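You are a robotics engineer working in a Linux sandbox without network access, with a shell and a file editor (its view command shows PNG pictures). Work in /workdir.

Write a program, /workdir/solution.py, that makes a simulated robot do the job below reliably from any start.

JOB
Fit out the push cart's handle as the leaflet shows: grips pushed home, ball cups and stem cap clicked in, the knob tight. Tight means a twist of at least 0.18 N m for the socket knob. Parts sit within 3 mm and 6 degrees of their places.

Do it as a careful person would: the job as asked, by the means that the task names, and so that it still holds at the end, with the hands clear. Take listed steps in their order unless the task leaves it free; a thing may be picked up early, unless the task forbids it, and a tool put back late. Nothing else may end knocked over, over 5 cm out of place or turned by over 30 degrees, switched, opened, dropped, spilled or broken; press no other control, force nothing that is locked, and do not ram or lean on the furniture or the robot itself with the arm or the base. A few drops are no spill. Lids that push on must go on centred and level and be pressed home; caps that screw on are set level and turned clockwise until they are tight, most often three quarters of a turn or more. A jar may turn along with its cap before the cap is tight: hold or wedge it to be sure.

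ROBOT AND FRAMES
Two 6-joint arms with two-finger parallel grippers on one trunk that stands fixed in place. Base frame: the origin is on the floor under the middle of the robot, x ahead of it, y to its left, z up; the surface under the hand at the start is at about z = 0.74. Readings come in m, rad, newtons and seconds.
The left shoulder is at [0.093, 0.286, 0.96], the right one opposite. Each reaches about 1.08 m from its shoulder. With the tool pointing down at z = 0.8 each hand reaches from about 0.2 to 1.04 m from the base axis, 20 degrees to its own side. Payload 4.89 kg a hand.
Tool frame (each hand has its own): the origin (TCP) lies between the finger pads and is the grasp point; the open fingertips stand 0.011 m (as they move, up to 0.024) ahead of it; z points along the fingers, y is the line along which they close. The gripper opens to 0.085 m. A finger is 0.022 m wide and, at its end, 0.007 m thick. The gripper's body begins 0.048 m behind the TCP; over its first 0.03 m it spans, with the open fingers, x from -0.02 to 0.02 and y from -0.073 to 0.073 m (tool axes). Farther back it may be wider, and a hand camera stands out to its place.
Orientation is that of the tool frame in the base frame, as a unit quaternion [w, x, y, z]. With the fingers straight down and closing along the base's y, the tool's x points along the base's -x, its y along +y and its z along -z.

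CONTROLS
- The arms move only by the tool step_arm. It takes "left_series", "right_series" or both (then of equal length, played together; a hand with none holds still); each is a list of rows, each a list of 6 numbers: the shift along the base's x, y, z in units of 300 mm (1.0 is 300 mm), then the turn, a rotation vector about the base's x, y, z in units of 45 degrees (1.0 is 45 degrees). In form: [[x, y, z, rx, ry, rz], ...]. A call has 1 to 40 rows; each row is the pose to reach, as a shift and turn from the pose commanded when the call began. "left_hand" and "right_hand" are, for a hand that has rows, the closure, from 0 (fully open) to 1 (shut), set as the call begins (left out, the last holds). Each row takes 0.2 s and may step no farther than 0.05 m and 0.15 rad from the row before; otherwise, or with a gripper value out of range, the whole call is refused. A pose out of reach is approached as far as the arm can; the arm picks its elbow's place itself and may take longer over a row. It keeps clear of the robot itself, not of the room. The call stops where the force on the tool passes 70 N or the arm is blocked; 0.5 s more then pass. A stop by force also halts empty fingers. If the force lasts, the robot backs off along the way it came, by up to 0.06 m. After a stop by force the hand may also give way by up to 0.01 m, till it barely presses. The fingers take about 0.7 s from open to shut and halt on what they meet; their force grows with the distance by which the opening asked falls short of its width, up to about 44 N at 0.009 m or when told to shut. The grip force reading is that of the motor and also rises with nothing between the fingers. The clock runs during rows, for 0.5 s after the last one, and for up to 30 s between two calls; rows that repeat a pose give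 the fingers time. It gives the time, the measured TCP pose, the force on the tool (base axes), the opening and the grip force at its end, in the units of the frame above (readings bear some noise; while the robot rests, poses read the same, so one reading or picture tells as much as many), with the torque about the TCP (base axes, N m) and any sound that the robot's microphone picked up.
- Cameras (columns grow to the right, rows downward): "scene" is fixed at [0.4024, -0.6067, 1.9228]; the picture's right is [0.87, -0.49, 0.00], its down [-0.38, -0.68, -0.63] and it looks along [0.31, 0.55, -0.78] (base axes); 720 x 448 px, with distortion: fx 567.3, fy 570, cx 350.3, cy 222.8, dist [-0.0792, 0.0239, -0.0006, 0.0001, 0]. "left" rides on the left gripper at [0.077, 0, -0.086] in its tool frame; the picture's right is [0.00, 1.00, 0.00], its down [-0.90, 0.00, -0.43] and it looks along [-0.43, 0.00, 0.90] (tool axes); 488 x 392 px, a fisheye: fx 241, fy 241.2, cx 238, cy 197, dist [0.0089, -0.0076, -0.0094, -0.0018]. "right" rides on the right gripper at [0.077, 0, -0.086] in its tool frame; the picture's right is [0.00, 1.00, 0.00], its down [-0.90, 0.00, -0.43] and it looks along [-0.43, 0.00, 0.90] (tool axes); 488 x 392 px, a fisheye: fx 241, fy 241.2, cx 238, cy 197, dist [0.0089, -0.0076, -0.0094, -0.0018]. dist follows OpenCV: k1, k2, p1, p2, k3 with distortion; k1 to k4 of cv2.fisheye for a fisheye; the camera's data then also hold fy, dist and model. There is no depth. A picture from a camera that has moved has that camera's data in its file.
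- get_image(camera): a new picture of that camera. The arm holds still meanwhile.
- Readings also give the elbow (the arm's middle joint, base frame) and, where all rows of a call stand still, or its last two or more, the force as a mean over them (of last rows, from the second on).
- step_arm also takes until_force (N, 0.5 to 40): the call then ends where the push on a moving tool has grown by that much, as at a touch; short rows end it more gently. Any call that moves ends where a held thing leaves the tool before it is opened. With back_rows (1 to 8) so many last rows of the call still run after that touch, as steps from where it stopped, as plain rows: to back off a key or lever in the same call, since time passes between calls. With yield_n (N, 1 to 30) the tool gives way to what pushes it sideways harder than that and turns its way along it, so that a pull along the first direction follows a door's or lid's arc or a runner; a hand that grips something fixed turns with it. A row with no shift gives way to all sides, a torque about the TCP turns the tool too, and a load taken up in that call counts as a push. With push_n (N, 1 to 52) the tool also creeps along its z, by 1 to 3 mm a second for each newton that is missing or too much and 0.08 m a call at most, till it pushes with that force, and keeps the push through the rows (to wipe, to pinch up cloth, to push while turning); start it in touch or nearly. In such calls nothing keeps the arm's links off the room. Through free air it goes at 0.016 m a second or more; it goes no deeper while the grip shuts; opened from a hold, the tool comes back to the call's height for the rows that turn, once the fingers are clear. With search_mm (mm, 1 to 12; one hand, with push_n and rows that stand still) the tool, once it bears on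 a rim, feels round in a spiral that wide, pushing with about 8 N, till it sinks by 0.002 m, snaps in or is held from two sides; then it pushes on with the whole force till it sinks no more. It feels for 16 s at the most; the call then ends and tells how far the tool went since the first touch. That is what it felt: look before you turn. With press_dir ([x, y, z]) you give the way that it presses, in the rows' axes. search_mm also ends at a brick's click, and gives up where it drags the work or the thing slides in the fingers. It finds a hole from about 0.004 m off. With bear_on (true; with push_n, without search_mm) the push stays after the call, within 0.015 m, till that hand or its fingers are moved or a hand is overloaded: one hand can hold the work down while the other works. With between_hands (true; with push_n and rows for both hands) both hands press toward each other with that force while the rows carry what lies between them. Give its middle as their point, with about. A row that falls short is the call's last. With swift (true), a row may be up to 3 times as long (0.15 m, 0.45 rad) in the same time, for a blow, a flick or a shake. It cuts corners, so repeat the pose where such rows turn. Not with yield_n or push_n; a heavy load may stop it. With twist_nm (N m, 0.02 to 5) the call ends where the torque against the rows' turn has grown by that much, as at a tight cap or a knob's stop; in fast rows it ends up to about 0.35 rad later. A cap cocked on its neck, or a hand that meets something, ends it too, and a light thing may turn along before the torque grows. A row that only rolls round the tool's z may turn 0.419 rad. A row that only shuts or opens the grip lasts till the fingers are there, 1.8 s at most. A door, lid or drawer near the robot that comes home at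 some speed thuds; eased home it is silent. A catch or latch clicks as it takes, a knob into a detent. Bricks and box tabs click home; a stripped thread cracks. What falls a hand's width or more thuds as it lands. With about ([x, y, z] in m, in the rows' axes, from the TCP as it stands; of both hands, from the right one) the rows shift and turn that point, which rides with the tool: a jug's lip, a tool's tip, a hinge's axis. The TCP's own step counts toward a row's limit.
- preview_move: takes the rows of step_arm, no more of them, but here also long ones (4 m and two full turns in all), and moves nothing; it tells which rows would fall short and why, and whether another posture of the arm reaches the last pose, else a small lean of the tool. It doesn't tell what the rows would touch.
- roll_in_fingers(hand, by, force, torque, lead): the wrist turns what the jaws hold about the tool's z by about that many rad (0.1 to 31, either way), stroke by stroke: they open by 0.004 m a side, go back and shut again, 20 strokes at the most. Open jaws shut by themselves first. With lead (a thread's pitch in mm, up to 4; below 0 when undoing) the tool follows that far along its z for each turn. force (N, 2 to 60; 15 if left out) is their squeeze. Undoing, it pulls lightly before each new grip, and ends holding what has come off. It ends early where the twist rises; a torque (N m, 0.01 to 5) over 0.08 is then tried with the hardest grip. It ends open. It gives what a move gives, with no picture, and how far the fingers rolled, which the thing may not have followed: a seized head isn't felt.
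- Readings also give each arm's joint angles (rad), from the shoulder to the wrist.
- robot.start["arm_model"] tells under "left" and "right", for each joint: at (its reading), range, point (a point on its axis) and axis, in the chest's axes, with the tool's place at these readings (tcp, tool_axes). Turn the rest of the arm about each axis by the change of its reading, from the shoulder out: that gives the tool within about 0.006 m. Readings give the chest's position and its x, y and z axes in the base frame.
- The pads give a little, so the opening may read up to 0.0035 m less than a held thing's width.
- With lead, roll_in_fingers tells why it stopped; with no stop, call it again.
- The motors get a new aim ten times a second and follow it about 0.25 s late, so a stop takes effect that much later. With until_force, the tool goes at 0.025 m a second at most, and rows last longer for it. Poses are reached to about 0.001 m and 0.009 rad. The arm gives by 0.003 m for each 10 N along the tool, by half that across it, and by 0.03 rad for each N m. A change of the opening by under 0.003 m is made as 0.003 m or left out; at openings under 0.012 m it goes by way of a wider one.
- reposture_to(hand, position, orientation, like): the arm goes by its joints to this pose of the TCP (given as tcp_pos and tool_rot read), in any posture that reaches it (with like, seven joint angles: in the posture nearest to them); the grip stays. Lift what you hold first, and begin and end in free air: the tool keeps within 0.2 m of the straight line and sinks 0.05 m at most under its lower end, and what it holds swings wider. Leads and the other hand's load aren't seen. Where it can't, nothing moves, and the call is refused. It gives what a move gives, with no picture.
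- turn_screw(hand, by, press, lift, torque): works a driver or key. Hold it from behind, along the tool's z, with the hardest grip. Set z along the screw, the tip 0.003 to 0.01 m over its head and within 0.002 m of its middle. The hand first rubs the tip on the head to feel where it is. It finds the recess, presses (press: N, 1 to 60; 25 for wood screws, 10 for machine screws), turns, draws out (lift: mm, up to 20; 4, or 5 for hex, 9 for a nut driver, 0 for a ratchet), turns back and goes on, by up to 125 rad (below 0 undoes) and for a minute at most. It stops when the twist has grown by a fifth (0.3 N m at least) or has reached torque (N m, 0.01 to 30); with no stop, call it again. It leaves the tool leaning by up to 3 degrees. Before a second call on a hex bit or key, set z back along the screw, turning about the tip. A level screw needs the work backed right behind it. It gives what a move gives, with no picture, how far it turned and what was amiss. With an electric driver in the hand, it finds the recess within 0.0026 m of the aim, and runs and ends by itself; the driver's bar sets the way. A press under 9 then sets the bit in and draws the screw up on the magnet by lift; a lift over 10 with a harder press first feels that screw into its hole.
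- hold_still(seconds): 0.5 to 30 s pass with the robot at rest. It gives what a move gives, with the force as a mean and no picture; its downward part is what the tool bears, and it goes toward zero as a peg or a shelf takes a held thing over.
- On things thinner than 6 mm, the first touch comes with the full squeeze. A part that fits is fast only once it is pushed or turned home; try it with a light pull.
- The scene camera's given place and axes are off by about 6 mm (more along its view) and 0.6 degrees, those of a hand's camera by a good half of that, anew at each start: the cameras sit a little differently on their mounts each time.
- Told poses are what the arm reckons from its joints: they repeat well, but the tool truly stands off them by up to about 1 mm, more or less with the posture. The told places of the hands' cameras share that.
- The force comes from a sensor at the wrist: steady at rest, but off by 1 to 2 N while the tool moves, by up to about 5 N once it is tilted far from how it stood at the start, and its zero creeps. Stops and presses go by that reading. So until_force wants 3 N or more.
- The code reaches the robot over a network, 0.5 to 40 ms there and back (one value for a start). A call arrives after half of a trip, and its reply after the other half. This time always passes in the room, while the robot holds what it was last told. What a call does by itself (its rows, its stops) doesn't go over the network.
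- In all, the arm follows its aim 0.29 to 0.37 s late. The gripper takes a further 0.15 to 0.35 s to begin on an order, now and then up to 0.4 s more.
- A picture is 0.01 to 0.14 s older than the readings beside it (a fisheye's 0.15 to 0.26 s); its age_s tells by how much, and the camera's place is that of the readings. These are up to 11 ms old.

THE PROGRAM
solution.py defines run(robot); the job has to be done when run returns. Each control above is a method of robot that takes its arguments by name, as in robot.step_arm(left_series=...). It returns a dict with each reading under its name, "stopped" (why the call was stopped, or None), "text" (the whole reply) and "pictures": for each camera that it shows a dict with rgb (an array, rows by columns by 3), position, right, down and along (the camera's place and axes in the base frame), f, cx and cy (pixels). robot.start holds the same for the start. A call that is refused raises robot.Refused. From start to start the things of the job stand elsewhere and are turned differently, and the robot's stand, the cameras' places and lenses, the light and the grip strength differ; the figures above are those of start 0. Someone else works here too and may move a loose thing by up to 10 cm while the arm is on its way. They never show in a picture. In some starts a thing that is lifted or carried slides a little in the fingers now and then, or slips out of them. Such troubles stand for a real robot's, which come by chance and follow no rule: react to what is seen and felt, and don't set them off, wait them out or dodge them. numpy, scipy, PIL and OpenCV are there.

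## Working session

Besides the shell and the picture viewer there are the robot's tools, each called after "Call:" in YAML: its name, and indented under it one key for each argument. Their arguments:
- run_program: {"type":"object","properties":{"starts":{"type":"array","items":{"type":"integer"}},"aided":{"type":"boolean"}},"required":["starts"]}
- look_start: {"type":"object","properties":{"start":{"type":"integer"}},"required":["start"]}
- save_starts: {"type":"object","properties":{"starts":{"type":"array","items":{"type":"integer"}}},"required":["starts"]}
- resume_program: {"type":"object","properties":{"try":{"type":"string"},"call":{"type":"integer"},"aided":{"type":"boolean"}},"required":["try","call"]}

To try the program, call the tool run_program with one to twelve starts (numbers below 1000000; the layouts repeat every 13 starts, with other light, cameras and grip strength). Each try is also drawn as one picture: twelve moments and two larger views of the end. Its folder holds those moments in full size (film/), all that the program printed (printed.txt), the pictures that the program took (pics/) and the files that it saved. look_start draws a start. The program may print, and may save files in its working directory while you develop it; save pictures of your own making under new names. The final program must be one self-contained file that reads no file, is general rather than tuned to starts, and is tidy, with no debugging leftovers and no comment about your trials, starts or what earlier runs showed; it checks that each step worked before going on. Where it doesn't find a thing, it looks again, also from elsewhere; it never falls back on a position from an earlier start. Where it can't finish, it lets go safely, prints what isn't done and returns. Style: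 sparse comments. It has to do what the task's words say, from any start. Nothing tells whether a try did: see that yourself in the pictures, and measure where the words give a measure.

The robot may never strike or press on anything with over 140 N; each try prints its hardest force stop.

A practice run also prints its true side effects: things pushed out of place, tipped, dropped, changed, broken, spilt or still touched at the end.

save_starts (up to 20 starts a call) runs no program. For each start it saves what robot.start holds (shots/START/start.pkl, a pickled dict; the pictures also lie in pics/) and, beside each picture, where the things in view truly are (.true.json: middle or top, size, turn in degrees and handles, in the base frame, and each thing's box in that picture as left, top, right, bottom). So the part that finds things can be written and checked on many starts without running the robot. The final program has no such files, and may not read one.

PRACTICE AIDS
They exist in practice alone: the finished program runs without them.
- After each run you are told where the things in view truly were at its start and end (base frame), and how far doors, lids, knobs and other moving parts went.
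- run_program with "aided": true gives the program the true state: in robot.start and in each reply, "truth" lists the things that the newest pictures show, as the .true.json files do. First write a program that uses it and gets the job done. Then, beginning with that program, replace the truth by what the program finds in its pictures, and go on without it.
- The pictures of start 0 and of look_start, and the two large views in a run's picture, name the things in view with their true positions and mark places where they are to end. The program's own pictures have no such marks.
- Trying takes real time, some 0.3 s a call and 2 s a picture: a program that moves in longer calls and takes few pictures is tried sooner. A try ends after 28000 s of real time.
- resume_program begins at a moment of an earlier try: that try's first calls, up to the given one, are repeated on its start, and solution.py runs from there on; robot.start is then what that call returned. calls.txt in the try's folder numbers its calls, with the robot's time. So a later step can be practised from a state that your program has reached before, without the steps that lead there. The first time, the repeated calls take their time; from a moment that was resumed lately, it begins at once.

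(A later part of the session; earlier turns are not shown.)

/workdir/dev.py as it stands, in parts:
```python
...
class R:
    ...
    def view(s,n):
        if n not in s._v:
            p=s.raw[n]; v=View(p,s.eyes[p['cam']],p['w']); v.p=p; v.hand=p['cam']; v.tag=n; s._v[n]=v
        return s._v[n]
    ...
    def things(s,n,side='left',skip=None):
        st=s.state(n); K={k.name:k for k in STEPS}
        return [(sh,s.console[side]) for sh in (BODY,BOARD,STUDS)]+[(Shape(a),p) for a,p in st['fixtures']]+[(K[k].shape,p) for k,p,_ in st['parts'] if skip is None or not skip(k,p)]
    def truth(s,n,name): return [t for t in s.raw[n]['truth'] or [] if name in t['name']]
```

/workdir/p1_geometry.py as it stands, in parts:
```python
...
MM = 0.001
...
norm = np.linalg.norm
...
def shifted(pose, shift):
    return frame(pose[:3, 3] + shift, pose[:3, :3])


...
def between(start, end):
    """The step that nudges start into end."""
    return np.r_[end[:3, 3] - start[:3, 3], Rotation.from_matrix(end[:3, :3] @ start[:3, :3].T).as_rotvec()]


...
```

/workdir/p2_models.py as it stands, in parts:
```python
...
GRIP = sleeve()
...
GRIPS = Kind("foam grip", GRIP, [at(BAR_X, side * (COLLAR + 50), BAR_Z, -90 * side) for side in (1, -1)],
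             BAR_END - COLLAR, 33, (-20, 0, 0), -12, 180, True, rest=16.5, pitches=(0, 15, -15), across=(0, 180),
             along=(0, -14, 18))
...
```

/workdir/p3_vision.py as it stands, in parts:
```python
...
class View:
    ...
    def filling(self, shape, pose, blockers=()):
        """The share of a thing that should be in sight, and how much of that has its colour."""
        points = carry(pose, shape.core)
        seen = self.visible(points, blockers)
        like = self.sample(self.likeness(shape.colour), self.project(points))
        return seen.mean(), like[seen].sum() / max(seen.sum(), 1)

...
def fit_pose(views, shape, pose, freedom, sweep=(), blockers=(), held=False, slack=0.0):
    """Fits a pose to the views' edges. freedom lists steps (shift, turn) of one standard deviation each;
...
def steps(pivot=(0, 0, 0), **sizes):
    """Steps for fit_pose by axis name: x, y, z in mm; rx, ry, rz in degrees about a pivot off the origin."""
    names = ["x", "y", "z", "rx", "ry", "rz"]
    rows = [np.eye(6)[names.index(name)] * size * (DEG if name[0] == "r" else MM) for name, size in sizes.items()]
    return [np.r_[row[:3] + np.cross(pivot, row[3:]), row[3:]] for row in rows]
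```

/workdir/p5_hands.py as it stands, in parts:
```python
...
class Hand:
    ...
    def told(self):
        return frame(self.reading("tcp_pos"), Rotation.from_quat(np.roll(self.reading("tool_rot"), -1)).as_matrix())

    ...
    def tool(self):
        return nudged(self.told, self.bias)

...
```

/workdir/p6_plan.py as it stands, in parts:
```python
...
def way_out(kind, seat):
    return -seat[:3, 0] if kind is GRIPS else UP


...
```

```bash
cd /workdir && cat p3_vision.py; cat dev.py; cat t30.py; cat hooks.py
```

```text
# ---------------------------------------------------------------- vision

_TILT = np.arcsin(0.4301)
MOUNT = frame([0.0767, 0, -0.0862], np.array([[0, -np.cos(_TILT), -np.sin(_TILT)], [1, 0, 0],
                                              [0, -np.sin(_TILT), np.cos(_TILT)]]))
WOOD_TINT = np.array([0.17, -0.28])


def ramp(value, low, high):
    return np.clip((value - low) / (high - low), 0, 1)


def contour(world, piece, eye):
    """Those of a convex piece's points that form its outline as seen from the eye."""
    rays = world[piece] - eye
    ahead = unit(rays.mean(0))
    side = unit(np.cross(ahead, [0.6, 0.7, 0.1]))
    flat = rays @ np.c_[side, np.cross(ahead, side)] / np.maximum(rays @ ahead, 1e-3)[:, None]
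    return piece[cv2.convexHull(flat.astype(np.float32), returnPoints=False)[:, 0]]


class Eye:
    """What is learnt about a hand's camera: how it sits on its mount, and its colour cast."""

    def __init__(self):
        self.seat = np.zeros(6)
        self.cast = None


class View:
    def __init__(self, picture, eye, opening):
        self.eye, self.opening = eye, opening
        self.rgb = np.asarray(picture["rgb"])
        self.focal = np.array([picture["f"], picture.get("fy", picture["f"])])
        self.centre = np.array([picture["cx"], picture["cy"]])
        self.lens = np.asarray(picture["dist"], float)
        axes = np.array([picture["right"], picture["down"], picture["along"]], float).T
        self.told = frame(picture["position"], Rotation.from_matrix(axes).as_matrix())
        self.tool = self.told @ inv(MOUNT)
        level = np.log(cv2.GaussianBlur(self.rgb.astype(np.float32), (0, 0), 0.7) + 6)
        self.light = level[..., 1].copy()
        self.tint = level[..., [0, 2]] - level[..., 1:2]
        self.fingers = finger_shape(opening)
        self._colour = self._map = None

    def camera(self, seat=None):
        return self.told @ nudged(np.eye(4), self.eye.seat if seat is None else seat)

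    def project(self, points, camera=None):
        camera = self.camera() if camera is None else camera
        local = (np.asarray(points) - camera[:3, 3]) @ camera[:3, :3]
        off = np.hypot(local[..., 0], local[..., 1]) + 1e-12
        angle = np.arctan2(off, local[..., 2])
        square = np.minimum(angle, 1.25) ** 2
        k = self.lens
        bent = angle * (1 + square * (k[0] + square * (k[1] + square * (k[2] + square * k[3]))))
        return local[..., :2] * (bent / off)[..., None] * self.focal + self.centre

    def pixels(self):
        return np.dstack(np.meshgrid(*map(np.arange, self.light.shape[::-1])))

    def rays(self, pixels):
        """The directions in which pixels look, leaving out the slight distortion."""
        off = (pixels - self.centre) / self.focal
        angle = norm(off, axis=1, keepdims=True)
        return np.c_[unit(off) * np.sin(angle), np.cos(angle)] @ self.camera()[:3, :3].T

    def sample(self, image, pixels, order=1):
        return map_coordinates(image, [pixels[..., 1], pixels[..., 0]], np.float32, order, "nearest")

    def framed(self, pixels, margin=5):
        height, width = self.light.shape
        return ((pixels > margin) & (pixels < np.array([width, height]) - 1 - margin)).all(-1) \
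            & (norm((pixels - self.centre) / self.focal, axis=-1) < 1.02)

    def cover(self, things, margin):
        """True where the picture shows one of the things, each a shape with its pose."""
        mask = np.zeros(self.light.shape, np.uint8)
        eye = self.camera()[:3, 3]
        for shape, pose in things:
            world = carry(pose, shape.points)
            for piece in shape.pieces:
                loop = world[contour(world, piece, eye)]
                edges = loop[:, None] + np.arange(6)[:, None] / 6 * (np.roll(loop, -1, 0) - loop)[:, None]
                cv2.fillPoly(mask, [(self.project(edges.reshape(-1, 3)) * 16).round().astype(np.int32)], 1, shift=4)
        return cv2.dilate(mask, np.ones((2 * margin + 1, 2 * margin + 1))) > 0

    @cached_property
    def open_sight(self):
        """True where the picture shows the room, and not the gripper or nothing."""
        return self.framed(self.pixels(), 1) & ~self.cover([(self.fingers, self.tool)], 3)

    def visible(self, points, blockers):
        pixels = self.project(points)
        seen = self.framed(pixels) & (self.sample(self.open_sight, pixels, 0) > 0)
        for shape, pose in blockers:
            seen &= ~shape.pierced(pose, self.camera()[:3, 3], points)
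        return seen

    def filling(self, shape, pose, blockers=()):
        """The share of a thing that should be in sight, and how much of that has its colour."""
        points = carry(pose, shape.core)
        seen = self.visible(points, blockers)
        like = self.sample(self.likeness(shape.colour), self.project(points))
        return seen.mean(), like[seen].sum() / max(seen.sum(), 1)

    def learn_cast(self):
        seen = self.open_sight & (self.light > np.percentile(self.light, 50))
        tint = self.tint[seen]
        tint = tint[(tint[:, 0] - tint[:, 1] > 0.28) & (tint[:, 0] > 0)]
        self.eye.cast = np.median(tint, 0) - WOOD_TINT

    def likeness(self, colour):
        """How much each pixel has a part's colour, from 0 to 1."""
        if colour != self._colour:
            self._colour, self._map = colour, self._match(colour).astype(np.float32)
        return self._map

    def _match(self, colour):
        red, blue = np.moveaxis(self.tint - self.eye.cast, -1, 0)
        if colour == "red":
            return ramp(red, 0.22, 0.45) * ramp(red + 1.3 * blue, -0.05, 0.15)
        if colour == "green":
            return ramp(-red, 0.0, 0.22) * ramp(-blue, 0.03, 0.2)
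        if colour == "blue":
            return ramp(blue - red, 0.1, 0.38)
        if colour == "orange":
            return ramp(red - blue, 0.8, 1.1) * ramp(red + 0.35 * blue, 0.0, 0.12) * ramp(red + 1.1 * blue, 0.0, -0.15)
        if colour == "yellow":
            return ramp(-blue, 0.45, 0.8) * ramp(red + 0.3 * blue, 0.2, 0.08) * ramp(red, -0.1, 0.05)
        neutral = ramp(red - blue, 0.33, 0.15) * ramp(red - blue, -0.4, -0.25) * ramp(abs(red + blue), 0.5, 0.3)
        if colour == "grey":
            return neutral
        wood = ramp(abs(red - blue - 0.45), 0.22, 0.15) * ramp(abs(red + blue + 0.11), 0.25, 0.15) \
            * ramp(self.light, 2.8, 3.3)
        if colour == "wood":
            return wood
        brighter = self.light - np.median(self.light[wood > 0.5]) if (wood > 0.5).any() else 0
        if colour == "white":
            return ramp(red - blue, 0.40, 0.25) * ramp(abs(red + blue), 0.5, 0.3) * ramp(brighter, -0.1, 0.3)
        return np.maximum(neutral * ramp(brighter, 0.6, 0.35),
                          ramp(brighter, -0.9, -1.5) * ramp(np.hypot(red, blue), 0.6, 0.4))

    def bench_map(self, image, z, cell, low, high):
        """The image as seen from straight above, laid on the level plane z; rows run along x."""
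        x, y = np.meshgrid(np.arange(low[0], high[0], cell), np.arange(low[1], high[1], cell), indexing="ij")
        pixels = self.project(np.dstack([x, y, np.full_like(x, z)])).astype(np.float32)
        return cv2.remap(image, pixels[..., 0], pixels[..., 1], cv2.INTER_LINEAR)


class Outline:
    """Points on the edges that a posed shape should show in a view, and the edge strength across each."""

    STEP = 0.25

    def __init__(self, view, shape, pose, blockers=(), spacing=2.5):
        self.view, self.shape = view, shape
        eye = view.camera()[:3, 3]
        world = carry(pose, shape.points)
        loops = [(contour(world, piece, eye), k) for k, piece in enumerate(shape.pieces)]
        for rim in shape.rims:
            spokes = world[rim] - world[rim].mean(0)
            facing = unit(np.cross(spokes, np.roll(spokes, -1, 0)).sum(0))
            if facing @ unit(eye - world[rim].mean(0)) > 0.15:
                loops.append((rim, -1))
        pixels = view.project(world)
        columns = [self._walk(loop, pixels, spacing, owner) for loop, owner in loops]
        first, second, share, sense, owner = np.hstack([np.zeros((5, 0))] + columns)
        self.first, self.second, self.share = first.astype(int), second.astype(int), share[:, None]
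        self.total = len(share)
        points = self.points(world)
        self.pixels = view.project(points)
        along = unit(view.project(points + 1e-3 * (world[self.second] - world[self.first])) - self.pixels)
        self.normals = sense[:, None] * np.c_[along[:, 1], -along[:, 0]]
        self.outer = owner >= 0
        short = 1 - 2 * MM / norm(points - eye, axis=1)
        keep = ~shape.pierced(pose, eye, points, np.where(self.outer, np.inf, short), owner)
        self.total = keep.sum()
        keep &= view.framed(self.pixels)
        for other, place in list(blockers) + [(view.fingers, view.tool)]:
            keep &= ~other.pierced(place, eye, points, short)
        for name in ("first", "second", "share", "pixels", "normals", "outer"):
            setattr(self, name, getattr(self, name)[keep])

    @staticmethod
    def _walk(loop, pixels, spacing, owner):
        after = np.roll(loop, -1)
        a, b = pixels[loop], pixels[after]
        marks = np.r_[0, np.cumsum(norm(b - a, axis=1) + 1e-9)]
        count = int(np.clip(marks[-1] / spacing, 8, 200))
        place = np.interp((np.arange(count) + 0.5) / count * marks[-1], marks, np.arange(len(marks)))
        edge = place.astype(int)
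        sense = np.sign((a[:, 0] * b[:, 1] - a[:, 1] * b[:, 0]).sum())
        return np.array([loop[edge], after[edge], place - edge, np.full(count, sense), np.full(count, owner)])

    def points(self, world):
        return world[self.first] * (1 - self.share) + world[self.second] * self.share

    def offsets(self, world, camera=None):
        return ((self.view.project(self.points(world), camera) - self.pixels) * self.normals).sum(1)

    def scan(self, reach):
        self.span = np.arange(-reach - 3, reach + 3.01, self.STEP)
        line = self.pixels[:, None] + self.span[None, :, None] * self.normals[:, None]
        side = 0.7 * self.normals[:, None, ::-1] * [1, -1]
        profile = np.dstack([sum(self.view.sample(self.view.rgb[..., c], line + k * side) for k in (-1, 0, 1)) / 3
                             for c in range(3)])
        self.slope = norm(gaussian_filter1d(profile, 2.6, axis=1, order=1), axis=2) / self.STEP
        contrast = self.slope / (gaussian_filter1d(profile.mean(2), 6, axis=1) + 25)
        self.strength = contrast / (contrast + 0.12)
        self.merit = self.strength - 0.7 * gaussian_filter1d(self.strength, 8, axis=1)
        if self.shape.colour:
            like = self.view.sample(self.view.likeness(self.shape.colour), line)
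            fall = -gaussian_filter1d(like, 5, axis=1, order=1) / self.STEP
            self.merit = self.merit + self.outer[:, None] * np.clip(fall, -0.1, 0.3)
        return self

    def merit_at(self, offsets):
        column = np.clip(np.round((offsets - self.span[0]) / self.STEP).astype(int), 0, len(self.span) - 1)
        return self.merit[np.arange(len(self.pixels)), column].sum(-1)

    def snap(self, around, window):
        """The nearest clear edge to each point: its offset, and a weight that is 0 where there is none."""
        slope, rows = self.slope, np.arange(len(self.pixels))
        peak = np.zeros(slope.shape, bool)
        peak[:, 1:-1] = (slope[:, 1:-1] >= slope[:, :-2]) & (slope[:, 1:-1] > slope[:, 2:])
        away = (self.span - around[:, None]) / window
        worth = peak * self.strength * np.exp(-away ** 2) * (abs(away) < 1) * (self.strength > 0.2)
        best = np.clip(worth.argmax(1), 1, slope.shape[1] - 2)
        left, top, right = slope[rows, best - 1], slope[rows, best], slope[rows, best + 1]
        fine = np.clip((left - right) / (2 * (left - 2 * top + right) - 1e-9), -1, 1)
        return self.span[best] + fine * self.STEP, (worth[rows, best] > 0) * self.strength[rows, best]


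def fit_pose(views, shape, pose, freedom, sweep=(), blockers=(), held=False, slack=0.0):
    """Fits a pose to the views' edges. freedom lists steps (shift, turn) of one standard deviation each;
    sweep gives, for the first few, how many of them to search to either side. A held thing's pose and
    steps are in the tool's frame. slack is how many pixels the views may be off from one another.
    Returns the pose and the share of the visible outline that was found."""
    freedom = np.array(freedom, float)
    amount, drift = np.zeros(len(freedom)), np.zeros(2 * len(views))

    def placed(view, x):
        moved = nudged(pose, x @ freedom)
        return view.tool @ moved if held else moved

    def offsets(lines, x):
        return [line.offsets(carry(placed(line.view, x), shape.points)) for line in lines]

    support = 0.0
    for width, window in ((np.array(sweep, float), 2.0), (np.array(sweep, float) / 5, 1.5), (np.zeros(0), 1.2)):
        lines = [Outline(view, shape, placed(view, amount), blockers) for view in views]
        lines = [line for line in lines if len(line.pixels) > 5]
        if sum(len(line.pixels) for line in lines) < 0.2 * sum(line.total for line in lines) or not lines:
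            return pose, 0.0
        rates = [np.array(column).T * 10 for column in
                 zip(*[offsets(lines, amount + 0.1 * step) for step in np.eye(len(freedom))])]
        extent = width * [max(np.percentile(abs(rate[:, k]), 90) for rate in rates) for k in range(len(width))]
        for line in lines:
            line.scan(min(np.ceil(norm(extent)), 40) + 2)
        jump = np.zeros(len(freedom))
        if len(width):
            most = int(12000 ** (1 / len(width)) / 2)
            grid = np.array(list(itertools.product(*[np.linspace(-w, w, 2 * int(np.clip(e / 0.7, 1, most)) + 1)
                                                     for w, e in zip(width, extent)])))
            merits = [sum(line.merit_at(batch @ rate[:, :len(width)].T) for line, rate in zip(lines, rates))
                      for batch in np.array_split(grid, len(grid) // 500 + 1)]
            jump[:len(width)] = grid[np.concatenate(merits).argmax()]
        drifts = [slack * np.kron([view is line.view for view in views], line.normals) for line in lines]
        marks = [line.snap(rate @ jump + off @ drift, window) for line, rate, off in zip(lines, rates, drifts)]
        target, weight = (np.concatenate(column) for column in zip(*marks))
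        # The last unknown: blur makes a whole outline look a little too wide or too narrow.
        rate = np.c_[np.vstack(rates), np.vstack(drifts), 0.3 * np.concatenate([line.outer for line in lines])]
        jump = np.r_[jump, drift, 0]
        loose = np.r_[1 / np.maximum(np.array(sweep, float), 1), np.ones(len(jump) - len(sweep))]
        for _ in range(6):
            trust = weight / (1 + ((rate @ jump - target) / 0.6) ** 2)
            jump = np.linalg.solve(rate.T @ (trust[:, None] * rate) + np.diag(loose ** 2),
                                   rate.T @ (trust * target) - loose ** 2 * np.r_[amount, 0 * drift, 0])
< truncated lines 281-291 >
...pickle,json,sys,time
for f in ('p1_geometry','p2_models','p3_vision','p4_finding','p5_hands','p6_plan','p7_job'): exec(compile(open(f'/workdir/{f}.py').read(),f,'exec'))
np.set_printoptions(precision=4,suppress=True,linewidth=190)
def load(run,eyes=None):
    eyes=eyes or {'left':Eye(),'right':Eye()}
    out=[]
    for p in pickle.load(open(f'/workdir/runs/{run}/views.pkl','rb')):
        if p['cam']=='scene': out.append(None); continue
        v=View(p,eyes[p['cam']],p.get('w',0.0852)); v.p=p; v.hand=p['cam']; v.tag=p['tag']; out.append(v)
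    return out,eyes
def draw(v,items=(),box=None,k=3,gam=0.6,flip=True,pad=25,size=None):
    im=cv2.resize(np.ascontiguousarray(v.rgb[:,:,::-1]),None,fx=k,fy=k,interpolation=cv2.INTER_CUBIC)
    im=(255*(np.clip(im,0,255)/255)**gam).astype(np.uint8); allp=[]
    for shape,pose in items:
        L=Outline(v,shape,pose,spacing=max(1.5,7/k)); allp.append(L.pixels)
        for q,o in zip(L.pixels,L.outer):
            q=((q+.5)*k-.5).round().astype(int); im[q[1]:q[1]+2,q[0]:q[0]+2]=(255,0,255) if o else (0,255,255)
    if size is not None:
        c=np.vstack(allp); c=(c.min(0)+c.max(0))/2 if len(c) else np.array([244,196]); c=np.clip(c,np.array(size)/2,[488,392]-np.array(size)/2); a=(c-np.array(size)/2).astype(int); box=(*a,*(a+size))
    if box is not None: im=im[int(box[1]*k):int(box[1]*k)+int((box[3]-box[1])*k),int(box[0]*k):int(box[0]*k)+int((box[2]-box[0])*k)]
    return np.ascontiguousarray(im[::-1,::-1]) if flip else im
def sheet(ims,n,name='v/a.png'):
    H=max(i.shape[0] for i in ims); W=max(i.shape[1] for i in ims)
    ims=[np.pad(i,((0,H-i.shape[0]),(0,W-i.shape[1]),(0,0))) for i in ims]
    ims+=[ims[0]*0]*(-len(ims)%n)
    cv2.imwrite('/workdir/'+name,np.vstack([np.hstack(ims[i:i+n]) for i in range(0,len(ims),n)]))
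def fitdims(groups,make,d0,windows=(4,3,2,1.5,1.2),prior=1.0):
    """groups: list of (views,pose,freedom,held); make(**dims)->(pieces,rims)"""
    names=list(d0); x0=np.r_[[d0[k] for k in names],np.zeros(sum(len(g[2]) for g in groups))]; x=x0.copy(); nd=len(names)
    def poses(x):
        o=nd; P=[]
        for g in groups:
            n=len(g[2]); P.append(nudged(g[1],x[o:o+n]@np.array(g[2]).reshape(n,6))); o+=n
        return P
    def pts(x):
        a,b=make(**dict(zip(names,x[:nd]))); return np.vstack(list(a)+list(b))*MM
    for w in windows:
        sh=Shape(*make(**dict(zip(names,x[:nd])))); L=[]
        for gi,(g,P) in enumerate(zip(groups,poses(x))):
            for v in g[0]:
                l=Outline(v,sh,v.tool@P if g[3] else P)
                if len(l.pixels)>3: l.scan(np.ceil(w)); L.append((gi,l,*l.snap(np.zeros(len(l.pixels)),w)))
        def res(x):
            p=pts(x); P=poses(x)
            return np.r_[np.concatenate([(l.offsets(carry(l.view.tool@P[gi] if groups[gi][3] else P[gi],p))-t)*np.sqrt(wt) for gi,l,t,wt in L]),(x-x0)*prior*0.3]
        x=least_squares(res,x,loss='soft_l1',f_scale=max(.3,w/5),diff_step=None,max_nfev=8,x_scale=1.0).x
    r=res(x); print({k:round(float(a),2) for k,a in zip(names,x)},'med',np.median(abs(r[r!=0])).round(2))
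    return Shape(*make(**dict(zip(names,x[:nd])))),poses(x)
import glob
class R:
    def __init__(s,run):
        s.run=run=run.replace('_','_start'); s.dir=f'/workdir/runs/{run}'
        s.states=[pickle.load(open(f,'rb')) for f in sorted(glob.glob(s.dir+'/state*.pkl'))]
        st=s.states[0]; s.eyes={'left':Eye(),'right':Eye()}
        for e,d in zip(s.eyes.values(),st['eyes']): e.seat,e.cast=d[:2]
        s.raw={int(p['tag']):p for p in pickle.load(open(s.dir+'/views.pkl','rb'))}
        s.notes=pickle.load(open(s.dir+'/notes.pkl','rb')); s.console=dict(zip(('left','right'),st['console'])); s._v={}
    def view(s,n):
        if n not in s._v:
            p=s.raw[n]; v=View(p,s.eyes[p['cam']],p['w']); v.p=p; v.hand=p['cam']; v.tag=n; s._v[n]=v
        return s._v[n]
    def survey(s): return [s.view(n) for n in s.raw if n<=23]
    def state(s,n): return [t for t in s.states if t['n']<=max(n,s.states[0]['n'])][-1]
    def things(s,n,side='left',skip=None):
        st=s.state(n); K={k.name:k for k in STEPS}
        return [(sh,s.console[side]) for sh in (BODY,BOARD,STUDS)]+[(Shape(a),p) for a,p in st['fixtures']]+[(K[k].shape,p) for k,p,_ in st['parts'] if skip is None or not skip(k,p)]
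    def truth(s,n,name): return [t for t in s.raw[n]['truth'] or [] if name in t['name']]
# offline dry run of the planning logic: parts are teleported
exec(open('dev.py').read())
import types,glob
H=open('hooks.py').read(); exec(H[H.index('def pitches'):H.index('_persist=')])
start=pickle.load(open('shots/0/start.pkl','rb'))
def job_of(a,n=0): return restore(Job,types.SimpleNamespace(start=start),R(a).state(n))
def log(*a):
    if a[0]!='=====' or a[3]<4: print('   >',*a,flush=True)
def fake(job):
    def take(part,plan): plan.hand.cur=part; job.last=plan
    def set_down(hand,goal): hand.cur.pose=goal
    def seat(part,plan):
        part.pose=plan.goal; part.seated=True
        if part.kind is KNOBS:
            th=job.things(but=[part]); g=stroke_start(plan.hand,plan.goal,plan.grasp,th)
            print('      stroke room',min(round(1e3*hand_room(plan.hand,[g@frame(yaw=-a*DEG)@plan.grasp],.0396,th),1) for a in range(0,73,12)))
    job.take,job.set_down,job.seat=take,set_down,seat
    return job
def dry(job,tag):
    t=time.time(); print('##',tag,len(job.parts))
    try:
        job.persist(job.free_hemmed)
        for kind in STEPS:
            for s in kind.seats: job.persist(job.advance,kind,s)
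    except DeadEnd as e: print('   DEAD END',e)
    print('   time',round(time.time()-t),'unseated',[p.kind.name for p in job.parts if not p.seated],flush=True)
if __name__=='__main__':
  for a in sys.argv[1:]: dry(fake(job_of(a)),a)


# ---- development hooks
import pickle, time, os, traceback
np.set_printoptions(precision=2,suppress=True,linewidth=170)
_n=[0]; _LOG=open('log.txt','w',buffering=1); _VIEWS=[]; _NOTES=[]
def _p(*a): print(*a,file=_LOG)
def log(*a): _p('   >',*[np.round(x,4).tolist() if isinstance(x,np.ndarray) and abs(x).max()<2 and x.size==3 else x for x in a])
_call=Rig.call
_KNOWN=('tcp_pos','tool_rot','ft_force','wrist_torque','gripper_width','finger_force','joint angles','elbow','chest','time_s','joints allow','mean force')
def _logged(self,name,**a):
    if _n[0]>CAP_CALLS: raise RuntimeError('too many calls')
    r=_call(self,name,**a); _n[0]+=1
    if name=='get_image':
        _p(_n[0],'look',a['camera'])
        _VIEWS.append(dict(r['pictures'][a['camera']],cam=a['camera'],tag=str(_n[0]),w=r[a['camera']+'_gripper_width'],truth=r.get('truth')))
        return r
    h='left' if 'left_series' in a or a.get('hand')=='left' else 'right'
    o={k:(np.round(v,2).tolist() if not isinstance(v,str) else v) for k,v in a.items() if 'series' not in k and k!='press_dir'}
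    _p(_n[0],h[0],len(a.get(h+'_series',[])),str(o or '').replace("'",""),'t',r['time_s'],r[h+'_tcp_pos'],'F',r[h+'_ft_force'],'M',r[h+'_wrist_torque'],'w',r[h+'_gripper_width'],r[h+'_finger_force'])
    for l in r['text'].split('\n'):
        if not any(x in l.split(':')[0] for x in _KNOWN): _p('   |',l.replace("the force on the tool changed by as much as was asked; the commanded pose now lies on the row's line, as far along as the tool got",'touch').replace('; the commanded pose is now the measured one','')[:200])
    return r
Rig.call=_logged
def _true(kind,at):
    c=[t for t in (_VIEWS[-1]['truth'] or []) if kind.name.split()[-1] in t['name']] if _VIEWS else []
    return min(c,key=lambda t:norm(np.array(t['centre'])-at)) if c else None
def note(what,hand,part=None):
    part=part or hand.part; k=part.kind
    _NOTES.append(dict(what=what,n=_n[0],kind=k.name,side=hand.side,tool=hand.tool,held=None if hand.held is None else hand.held.copy(),pose=part.pose.copy(),w=hand.width))
    if what=='aim':
        m=carry(hand.tool@hand.held,k.shape.middle); t=_true(k,m)
        if t and norm(t['centre']-m)<.04: log('TRUE slide',np.round((np.array(t['centre'])-m)@hand.tool[:3,:3]*1e3),'tilt',t['tilt'],'pitch',round(np.degrees(np.arccos(-hand.tool[2,2]))))
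    if what=='refound':
        t=_true(k,part.middle); log('refound',k.name,part.middle,round(np.degrees(np.arccos(np.clip(part.pose[2,2],-1,1)))),'TRUE',t and (t['centre'],t['tilt']))
    if what=='done' and _VIEWS[-1]['truth']:
        t=_true(k,carry(part.pose,k.shape.middle))
        if t: log('TRUE',t['centre'],t['yaw'],t['tilt'])
def keep(part,place,known,count):
    t=_true(part.kind,place); K={id(k.shape):k.name for k in STEPS}; K.update({id(BODY):'BODY',id(BOARD):'BOARD',id(STUDS):'STUDS'})
    _NOTES.append(dict(what='inspected',n=_n[0],kind=part.kind.name,place=place,views=[int(v['tag']) for v in _VIEWS[-count:]] if count else [],truth=t,
        known=[(K.get(id(s)) or [s.points[i]/MM for i in s.pieces],p.copy()) for s,p in known]))
    return 'TRUE',t and (t['centre'],t['tilt'])
def show(v,items,tag,k=2):
    im=cv2.resize(np.ascontiguousarray(v.rgb[:,:,::-1]),None,fx=k,fy=k,interpolation=cv2.INTER_CUBIC)
    im=(255*(np.clip(im,0,255)/255)**.7).astype(np.uint8)
    for shape,pose in items:
        L=Outline(v,shape,pose,spacing=3)
        for q,o in zip(L.pixels,L.outer):
            q=((q+.5)*k-.5).round().astype(int); im[q[1]:q[1]+2,q[0]:q[0]+2]=(255,0,255) if o else (0,255,255)
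    cv2.imwrite(f'd{_n[0]:03d}_{tag}.jpg',im[::-1,::-1])
def _dump(job):
    st=dict(parts=[(p.kind.name,p.pose,p.seated) for p in job.parts if not p.lost],fixtures=[([s.points[i]/MM for i in s.pieces],p) for s,p in job.fixtures],
        console=[job.console[h] for h in job.hands],eyes=[(h.eye.seat,h.eye.cast,h.bias,h.base) for h in job.hands],corner=job.corner,n=_n[0])
    pickle.dump(st,open(f'state{_n[0]:03d}.pkl','wb'))
    _save()
def _save():
    for v in _VIEWS: v['rgb']=np.asarray(v['rgb'],np.uint8)
    pickle.dump(_VIEWS,open('views.pkl','wb')); pickle.dump(_NOTES,open('notes.pkl','wb'))
def pitches(part,plan): return [round(np.degrees(np.arcsin(T[2,0]))) for T in (part.pose@plan.spin@plan.grasp,plan.goal@plan.grasp)]
def restore(Job,robot,st,job=None):
    job=job or Job(robot); K={k.name:k for k in STEPS}
    job.parts=[Part(K[p[0]],p[1],seated=p[2]) for p in st['parts']]; job.fixtures=[(Shape(a,[],'mixed' if a[0][:,2].max()>200 else None),p) for a,p in st['fixtures']]; job.corner=st['corner']
    for h,c,e in zip(job.hands,st['console'],st['eyes']): job.console[h]=c; h.eye.seat,h.eye.cast,h.bias,h.base=e
    return job
_persist=Job.persist; _gave=[]; _withdraw=Job.withdraw
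def _persisted(job,step,*a):
    if step.__name__=='survey' and RESUME is not None:
        st=pickle.loads(RESUME); _n[0]=st['n']; restore(Job,None,st,job); return
    if step.__name__=='free_hemmed':
        _dump(job); _p('STATE',_n[0],'survey')
        if any(p.seated for p in job.parts) or ONLY: return
    if a:
        kind,seat=a; g=job.console[job.hands[0]]@seat
        if ONLY and not any(kind.name.endswith(o) for o in ONLY): return
        if any(p.kind is kind and p.seated and norm(p.pose[:2,3]-g[:2,3])<.012 for p in job.parts): return
        _dump(job); _p('STATE',_n[0],kind.name)
    try: _persist(job,step,*a)
    except DeadEnd as e:
        log('GAVE UP',e)
        _gave.append(str(e))
        if not (DROPS or TRAY) or _gave.count(str(e))>2: raise
Job.persist=_persisted
def _withdrawn(job): _withdraw(job); _dump(job); _p('END',_n[0])
Job.withdraw=_withdrawn
_seat=Job.seat; _dropped=set(); _rng=[None]
def _seat_or_drop(job,part,plan):
    hand=plan.hand
    if TRAY and part.kind in (CUPS,BALLS) and part.kind not in _dropped and _rng[0].random()<.6*TRAY:
        _dropped.add(part.kind); g=_rng[0]
        at_=carry(job.console[hand],np.array([57+g.uniform(-14,14)/TRAY**3,(55+g.uniform(-30,35) if TRAY==1 else 55+g.choice([-1,1,1])*g.uniform(16,25)),0])*MM)
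        goal=frame([*at_[:2],DECK+(15 if part.kind is CUPS else 40)*MM],plan.goal[:3,:3])@inv(hand.held)
        job.travel(hand,goal); hand.jaws((part.kind.width+16)*MM)
        log('DROPPED',part.kind.name,carry(hand.tool@hand.held,part.kind.shape.middle))
        part.pose,part.lost,hand.part=hand.tool@hand.held,True,None
        hand.move(*raised(hand.tool,60))
        raise Trouble('test drop')
    if DROPS and part not in _dropped and _rng[0].random()<DROPS:
        _dropped.add(part); g=_rng[0]
        goal=shifted(plan.goal,way_out(part.kind,plan.goal)*(part.kind.entry+12)*MM)@inv(hand.held)
        L=low_route(hand,goal,job.things(hand,[part]),job.corner[0]); k=int(g.uniform(0,.85)*len(L))
        if k: hand.follow(L[:k])
        try: hand.play(L[k:k+5],(part.kind.width+(40 if part.kind is HOLDERS else 16))*MM)
        except Trouble: pass
        log('DROPPED',part.kind.name,carry(hand.tool@hand.held,part.kind.shape.middle),k,len(L))
        part.pose,part.lost,hand.part=hand.tool@hand.held,True,None
        hand.move(*raised(hand.tool,60))
        raise Trouble('test drop')
    _seat(job,part,plan)
Job.seat=_seat_or_drop
_take=Job.take; _slid=set()
def _take_slid(job,part,plan):
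    g=_rng[0]; k=part.kind
    if part in _slid or part.fallen or g.random()>=SLIDES*(1 if k in PEGS else 3 if k is TUBES and TRAY else .5): return _take(job,part,plan)
    _slid.add(part)
    deep={TEES:9,PENCILS:9,BRUSHES:8,BALLS:0,CAPS:4,CUPS:4,LIDS:5,KNOBS:5,GRIPS:4}.get(k,7); wide={BALLS:3,CAPS:3,CUPS:3,KNOBS:4}.get(k,7)
    s=np.array([g.uniform(-wide,wide),0,g.uniform(0,deep)]); ry=g.uniform(-6,6)*(k in PEGS or k is TUBES)*(g.random()<.6)
    if k is TUBES and TRAY: ry=g.uniform(-20,20); s[2]=g.uniform(3,11)
    S=frame(s*MM,turn([0,ry*DEG,0])); nominal=plan.grasp; plan.grasp=nominal@inv(S)
    log('FAKE',k.name,s.round(1).tolist(),round(ry,1))
    try: _take(job,part,plan)
    finally: plan.grasp=nominal
    plan.hand.held=inv(S)@plan.hand.held
Job.take=_take_slid
_confirm=Job.confirm
def _confirmed(job,hand,part,goal):
    _confirm(job,hand,part,goal)
    if ALWAYS:
        pose=job.inspect(part,carry(goal,part.kind.shape.middle),[goal])[0]; log('CHECK',part.kind.name,None if pose is None else (in_place(part.kind,pose,goal),between(goal,pose)*1e3))
Job.confirm=_confirmed
_search=Hand.search; _slipped=set()
def _search_slip(hand,way,radius):
    _search(hand,way,radius)
    if BAR and hand.part.kind is GRIPS and hand.part not in _slipped:
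        _slipped.add(hand.part); d=_rng[0].uniform(0,65)*MM; here=hand.tool
        hand.move(shifted(here,-way*d),stride=.01); hand.jaws(.042); hand.move(here,stride=.01); hand.jaws(0)
        log('DROPPED on the bar',round(d*1e3)); raise Trouble('the part left the fingers')
Hand.search=_search_slip
_run=run
def run(robot):
    if 'arm_model' not in robot.start: robot.start['arm_model']={s:{'point':[[.06,y,0]]} for s,y in (('left',.42),('right',-.42))}
    _rng[0]=np.random.default_rng(int(abs(robot.start['left_tcp_pos'][0]*1e4+robot.start['right_tcp_pos'][1]*1e4))+SEED)
    try: _run(robot)
    except Exception:
        _p(traceback.format_exc()); _save(); raise
```

```bash
cd /workdir && ls runs/031_start47 runs/031_start44 runs/031_start38 | head -80; grep -n "GRIP\b" p2_models.py; grep -n "def grip" -A12 p2_models.py | head -40; sed -n 278,292p p3_vision.py
```

```text
runs/031_start38:
calls.txt
d026_take.jpg
d038_take.jpg
d045_aim.jpg
d055_gap.jpg
d057_take.jpg
d070_take.jpg
d076_aim.jpg
d090_gap.jpg
film
film.png
log.txt
notes.pkl
pics
printed.txt
solution.py
state023.pkl
state055.pkl
state092.pkl
views.pkl

runs/031_start44:
calls.txt
d026_take.jpg
d032_aim.jpg
d047_gap.jpg
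d050_take.jpg
d056_aim.jpg
d072_gap.jpg
d080_gap.jpg
film
film.png
log.txt
notes.pkl
pics
printed.txt
solution.py
state023.pkl
state047.pkl
state082.pkl
views.pkl

runs/031_start47:
calls.txt
d026_take.jpg
d032_aim.jpg
d046_gap.jpg
d052_inspect0.jpg
d052_inspect1.jpg
d052_inspect2.jpg
d061_gap.jpg
d064_take.jpg
d071_aim.jpg
d087_gap.jpg
film
film.png
log.txt
notes.pkl
pics
printed.txt
solution.py
state023.pkl
state061.pkl
state089.pkl
views.pkl
76:GRIP = sleeve()
124:GRIPS = Kind("foam grip", GRIP, [at(BAR_X, side * (COLLAR + 50), BAR_Z, -90 * side) for side in (1, -1)],
            trust = weight / (1 + ((rate @ jump - target) / 0.6) ** 2)
            jump = np.linalg.solve(rate.T @ (trust[:, None] * rate) + np.diag(loose ** 2),
                                   rate.T @ (trust * target) - loose ** 2 * np.r_[amount, 0 * drift, 0])
        amount, drift = amount + jump[:len(amount)], jump[len(amount):-1]
        support = np.mean((weight > 0) & (abs(rate @ jump - target) < 0.8))
    return nudged(pose, amount @ freedom), support


def steps(pivot=(0, 0, 0), **sizes):
    """Steps for fit_pose by axis name: x, y, z in mm; rx, ry, rz in degrees about a pivot off the origin."""
    names = ["x", "y", "z", "rx", "ry", "rz"]
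    rows = [np.eye(6)[names.index(name)] * size * (DEG if name[0] == "r" else MM) for name, size in sizes.items()]
    return [np.r_[row[:3] + np.cross(pivot, row[3:]), row[3:]] for row in rows]
```

```bash
cd /workdir && python3 - <<'E'
import cv2,numpy as np
fs=['runs/031_start47/d087_gap.jpg','runs/031_start44/d047_gap.jpg','runs/031_start38/d090_gap.jpg','runs/031_start46/'+sorted([f for f in __import__('os').listdir('runs/031_start46') if 'gap' in f])[0]]
ims=[cv2.resize(cv2.imread(f),None,fx=.7,fy=.7,interpolation=cv2.INTER_AREA) for f in fs]
cv2.imwrite('v/a.png',np.vstack([np.hstack(ims[:2]),np.hstack(ims[2:])]))
E
sed -n 60,80p p2_models.py; sed -n 120,128p p2_models.py
```

```text
# ---------------------------------------------------------------- the parts

def star(radius, z):
    angle = np.arange(60) * np.pi / 30
    spoke = radius + 1.7 * np.sin(5 * angle)
    return np.c_[spoke * np.cos(angle), spoke * np.sin(angle), np.full(60, z)]


def sleeve(squash=1.0):
    size = np.array([1, squash, 1])
    return Shape([rod(16.7, -50, 50, 1.7)[:, [2, 0, 1]] * size],
                 [circle(11.5, 50)[:, [2, 0, 1]] * size, circle(11.5, -50)[::-1, [2, 0, 1]] * size], "dark")


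GRIP = sleeve()
CAP = Shape([rod(13.7, 0, 14.1, 0.8)], [circle(12.9, 14.4), circle(13.7, 0)[::-1], circle(5, 0)[::-1]], "red")
CUP = Shape([rod(20, 9.8, 22.4, 1), rod(12, 0, 11, 0.8)], [circle(15, 22.4), circle(11.5, 0)[::-1]], "green")
BALL = Shape([sphere(21.4)], [], "white")
LID = Shape([slab(-49, 49, -25, 25, 6.3, 10, 3), slab(-45, 45, -21, 21, 0, 7), slab(-20, 20, -5, 5, 9, 24, 1)],
    along: tuple = (0,)      # shifts of the whole grasp along the part's x


STEEP = (0, 15, 25, 35, 45)
GRIPS = Kind("foam grip", GRIP, [at(BAR_X, side * (COLLAR + 50), BAR_Z, -90 * side) for side in (1, -1)],
             BAR_END - COLLAR, 33, (-20, 0, 0), -12, 180, True, rest=16.5, pitches=(0, 15, -15), across=(0, 180),
             along=(0, -14, 18))
CAPS = Kind("stem cap", CAP, [at(-54, 0, 20.2)], 9.6, 28, (0, 0, 9), 2.5)
CUPS = Kind("ball cup", CUP, [at(0, y, -10) for y in (-60, 0, 60)], 10, 39.5, (0, 0, 18), 12)
```

View /workdir/v/a.png

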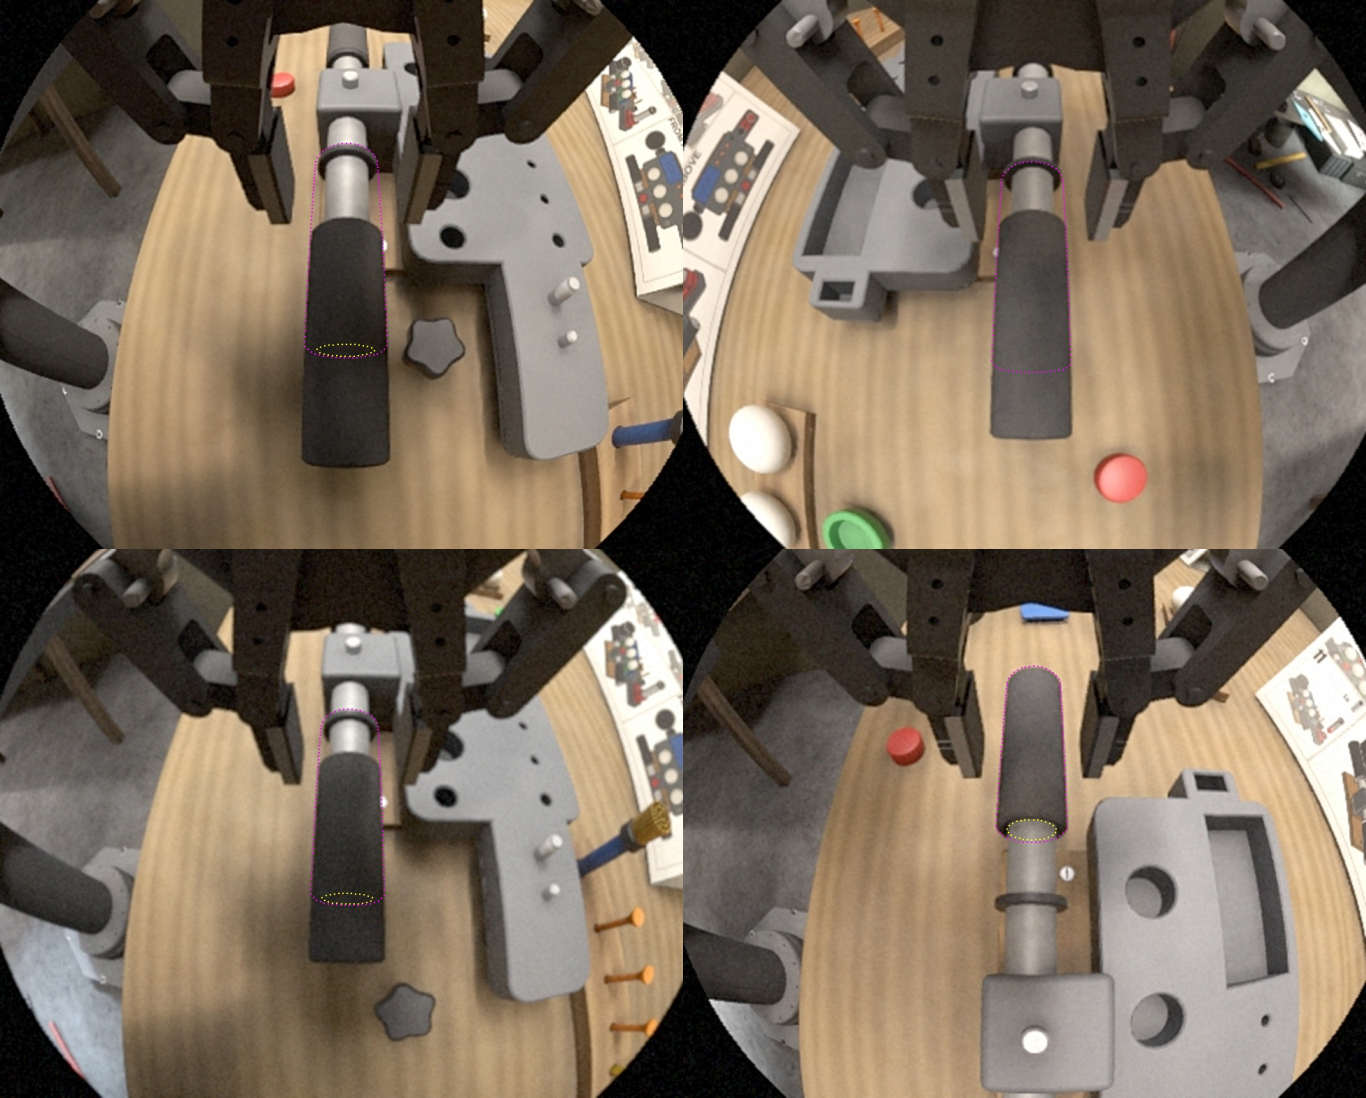

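```bash
cd /workdir && cat > t92.py <<'E'
exec(open('dev.py').read())
import re,os
from multiprocessing import Pool
def cases():
    for d in sorted(glob.glob('runs/02[79]_start*')+glob.glob('runs/03[01]_start*')):
        for f in sorted(glob.glob(d+'/d*_gap.jpg')):
            yield os.path.basename(d).replace('_start','_'),int(os.path.basename(f)[1:4])
def one(c):
    run,n=c
    try: r=R(run)
    except Exception as e: return None
    if n not in r.raw: return None
    v=r.view(n); tr=r.truth(n,'grip')
    if not tr: return None
    goal=min((r.console[v.hand]@s for s in GRIPS.seats),key=lambda g:norm(g[:3,3]-v.tool[:3,3]))
    way=way_out(GRIPS,goal); t=min(tr,key=lambda t:norm(np.array(t['centre'])-goal[:3,3]))
    true=(t['centre'][1]-(.196 if goal[1,3]>.09 else -.016))*np.sign(way[1])*1e3
    th=r.things(n,v.hand,lambda k,p:k=='foam grip' and norm(p[:3,3]-goal[:3,3])>.02 or k=='foam grip')
    freedom=[np.r_[way*MM,0,0,0]]+steps(x=0.4,z=0.3,rx=0.3,rz=0.3)
    t0=time.time()
    fits=[fit_pose([v],GRIP,shifted(goal,way*out*MM),freedom,(8,2),th) for out in range(0,90,12)]
    res=[(round(between(goal,p)[:3]@way*1e3,1),round(s,2),round(v.filling(GRIP,p,th)[1],2)) for p,s in fits]
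    best=max(res,key=lambda x:x[1]); b2=max(res,key=lambda x:x[1]*x[2])
    rest=[x for x in res if abs(x[0]-b2[0])>3]
    return f"{run} {n} {v.hand[0]} camside {np.sign((v.told[:3,3]-v.tool[:3,3])@way):+.0f} true {true:.0f} best {best} prod {b2} next {max(rest,key=lambda x:x[1]*x[2])} {time.time()-t0:.1f}s".replace('np.float64','').replace('np.float32','')
if __name__=='__main__':
    with Pool(8) as p:
        for o in p.map(one,list(cases())):
            if o: print(o)
E
nproc; time python3 t92.py
```

```text
2
029_104 40 l camside -1 true 0 best ((0.1), (1.0), (1.0)) prod ((0.1), (1.0), (1.0)) next ((9.2), (0.74), (1.0)) 1.2s
029_104 59 r camside +1 true -0 best ((1.9), (0.81), (1.0)) prod ((1.9), (0.81), (1.0)) next ((9.0), (0.67), (1.0)) 1.5s
029_47 39 l camside +1 true 0 best ((-0.0), (0.88), (1.0)) prod ((-0.0), (0.88), (1.0)) next ((5.0), (0.65), (1.0)) 1.4s
029_47 59 r camside +1 true -0 best ((2.0), (0.83), (1.0)) prod ((2.0), (0.83), (1.0)) next ((5.5), (0.66), (1.0)) 1.5s
029_47 65 r camside +1 true 3 best ((3.1), (0.9), (1.0)) prod ((3.1), (0.9), (1.0)) next ((19.6), (0.6), (0.65)) 1.6s
030_104 43 l camside -1 true 0 best ((-1.0), (0.99), (1.0)) prod ((-1.0), (0.99), (1.0)) next ((6.8), (0.67), (1.0)) 1.4s
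030_38 55 l camside +1 true 0 best ((-0.6), (0.92), (1.0)) prod ((-0.6), (0.92), (1.0)) next ((4.3), (0.66), (1.0)) 1.3s
030_38 62 l camside +1 true 0 best ((-0.5), (0.91), (1.0)) prod ((-0.5), (0.91), (1.0)) next ((4.5), (0.67), (1.0)) 1.5s
030_38 93 r camside +1 true -0 best ((1.7), (0.82), (1.0)) prod ((1.7), (0.82), (1.0)) next ((6.6), (0.69), (1.0)) 1.3s
030_38 99 r camside +1 true -0 best ((0.1), (0.88), (1.0)) prod ((0.1), (0.88), (1.0)) next ((7.9), (0.71), (1.0)) 1.2s
030_44 44 l camside +1 true 0 best ((-0.5), (0.89), (1.0)) prod ((-0.5), (0.89), (1.0)) next ((7.8), (0.69), (1.0)) 1.4s
030_44 50 l camside +1 true 0 best ((0.5), (0.92), (1.0)) prod ((0.5), (0.92), (1.0)) next ((6.9), (0.74), (1.0)) 1.5s
030_44 71 r camside +1 true -0 best ((1.6), (0.84), (1.0)) prod ((1.6), (0.84), (1.0)) next ((5.0), (0.64), (1.0)) 1.4s
030_44 78 r camside +1 true -0 best ((1.4), (0.83), (1.0)) prod ((1.4), (0.83), (1.0)) next ((4.7), (0.6), (1.0)) 1.5s
030_46 55 l camside -1 true 0 best ((0.0), (1.0), (1.0)) prod ((0.0), (1.0), (1.0)) next ((8.7), (0.74), (0.99)) 1.1s
030_47 42 l camside +1 true 0 best ((0.1), (0.93), (1.0)) prod ((0.1), (0.93), (1.0)) next ((5.0), (0.69), (1.0)) 1.4s
030_67 55 l camside -1 true 0 best ((-0.7), (0.98), (0.97)) prod ((-0.7), (0.98), (0.97)) next ((7.1), (0.67), (0.99)) 1.3s
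030_67 61 l camside -1 true 0 best ((-0.5), (0.95), (0.99)) prod ((-0.5), (0.95), (0.99)) next ((10.5), (0.61), (0.98)) 1.4s
030_67 81 r camside -1 true -0 best ((-0.5), (0.93), (1.0)) prod ((-0.5), (0.93), (1.0)) next ((8.7), (0.74), (1.0)) 1.3s
030_67 88 r camside -1 true -0 best ((-0.8), (0.97), (1.0)) prod ((-0.8), (0.97), (1.0)) next ((11.9), (0.72), (0.89)) 1.4s
031_104 48 l camside -1 true 4 best ((4.4), (1.0), (1.0)) prod ((4.4), (1.0), (1.0)) next ((21.9), (0.6), (0.77)) 1.2s
031_104 56 l camside -1 true 0 best ((-0.6), (1.0), (1.0)) prod ((-0.6), (1.0), (1.0)) next ((9.2), (0.64), (1.0)) 1.3s
031_104 102 r camside +1 true 15 best ((14.5), (0.92), (1.0)) prod ((14.5), (0.92), (1.0)) next ((-4.3), (0.77), (0.94)) 1.5s
031_104 110 r camside +1 true -0 best ((1.6), (0.82), (1.0)) prod ((1.6), (0.82), (1.0)) next ((8.8), (0.61), (1.0)) 1.6s
031_105 59 l camside -1 true 0 best ((0.3), (0.98), (1.0)) prod ((0.3), (0.98), (1.0)) next ((10.6), (0.68), (0.99)) 1.3s
031_105 97 r camside +1 true 40 best ((40.1), (0.99), (1.0)) prod ((40.1), (0.99), (1.0)) next ((27.1), (0.72), (0.96)) 1.6s
031_106 59 l camside -1 true 6 best ((6.9), (0.96), (1.0)) prod ((6.9), (0.96), (1.0)) next ((20.8), (0.6), (0.86)) 1.3s
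031_106 67 l camside -1 true 0 best ((-0.5), (0.96), (1.0)) prod ((-0.5), (0.96), (1.0)) next ((9.6), (0.64), (1.0)) 1.4s
031_106 91 r camside -1 true -0 best ((0.0), (0.94), (1.0)) prod ((0.0), (0.94), (1.0)) next ((8.2), (0.83), (1.0)) 1.3s
031_38 55 l camside +1 true 0 best ((-0.5), (0.93), (1.0)) prod ((-0.5), (0.93), (1.0)) next ((4.4), (0.66), (1.0)) 1.6s
031_38 90 r camside +1 true 24 best ((24.6), (0.99), (1.0)) prod ((24.6), (0.99), (1.0)) next ((31.8), (0.82), (1.0)) 1.4s
031_44 47 l camside +1 true 29 best ((29.6), (1.0), (1.0)) prod ((29.6), (1.0), (1.0)) next ((-0.1), (0.78), (0.77)) 1.5s
031_44 72 r camside +1 true 18 best ((17.3), (0.99), (1.0)) prod ((17.3), (0.99), (1.0)) next ((-4.2), (0.69), (0.84)) 1.3s
031_44 80 r camside +1 true -0 best ((1.6), (0.82), (1.0)) prod ((1.6), (0.82), (1.0)) next ((5.0), (0.58), (1.0)) 0.9s
031_46 61 l camside -1 true 33 best ((33.1), (0.98), (1.0)) prod ((33.1), (0.98), (1.0)) next ((44.6), (0.68), (1.0)) 1.0s
031_46 69 l camside -1 true 0 best ((-0.7), (0.99), (1.0)) prod ((-0.7), (0.99), (1.0)) next ((8.8), (0.77), (1.0)) 0.7s
031_46 120 r camside +1 true -0 best ((1.4), (0.82), (1.0)) prod ((1.4), (0.82), (1.0)) next ((8.2), (0.59), (1.0)) 1.1s
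031_47 46 l camside +1 true 44 best ((44.5), (1.0), (1.0)) prod ((44.5), (1.0), (1.0)) next ((25.3), (0.66), (0.85)) 0.7s
031_47 61 l camside +1 true 0 best ((0.8), (0.83), (1.0)) prod ((0.8), (0.83), (1.0)) next ((9.0), (0.65), (1.0)) 1.0s
031_47 87 r camside +1 true 41 best ((41.0), (0.99), (1.0)) prod ((41.0), (0.99), (1.0)) next ((26.7), (0.76), (0.95)) 0.7s
031_67 70 l camside -1 true 0 best ((-0.8), (0.98), (0.98)) prod ((-0.8), (0.98), (0.98)) next ((5.9), (0.71), (0.98)) 0.8s
031_67 94 r camside -1 true 42 best ((40.7), (0.94), (1.0)) prod ((40.7), (0.94), (1.0)) next ((26.1), (0.73), (0.93)) 0.6s
real	0m8.845s
user	0m15.655s
sys	0m0.896s
```

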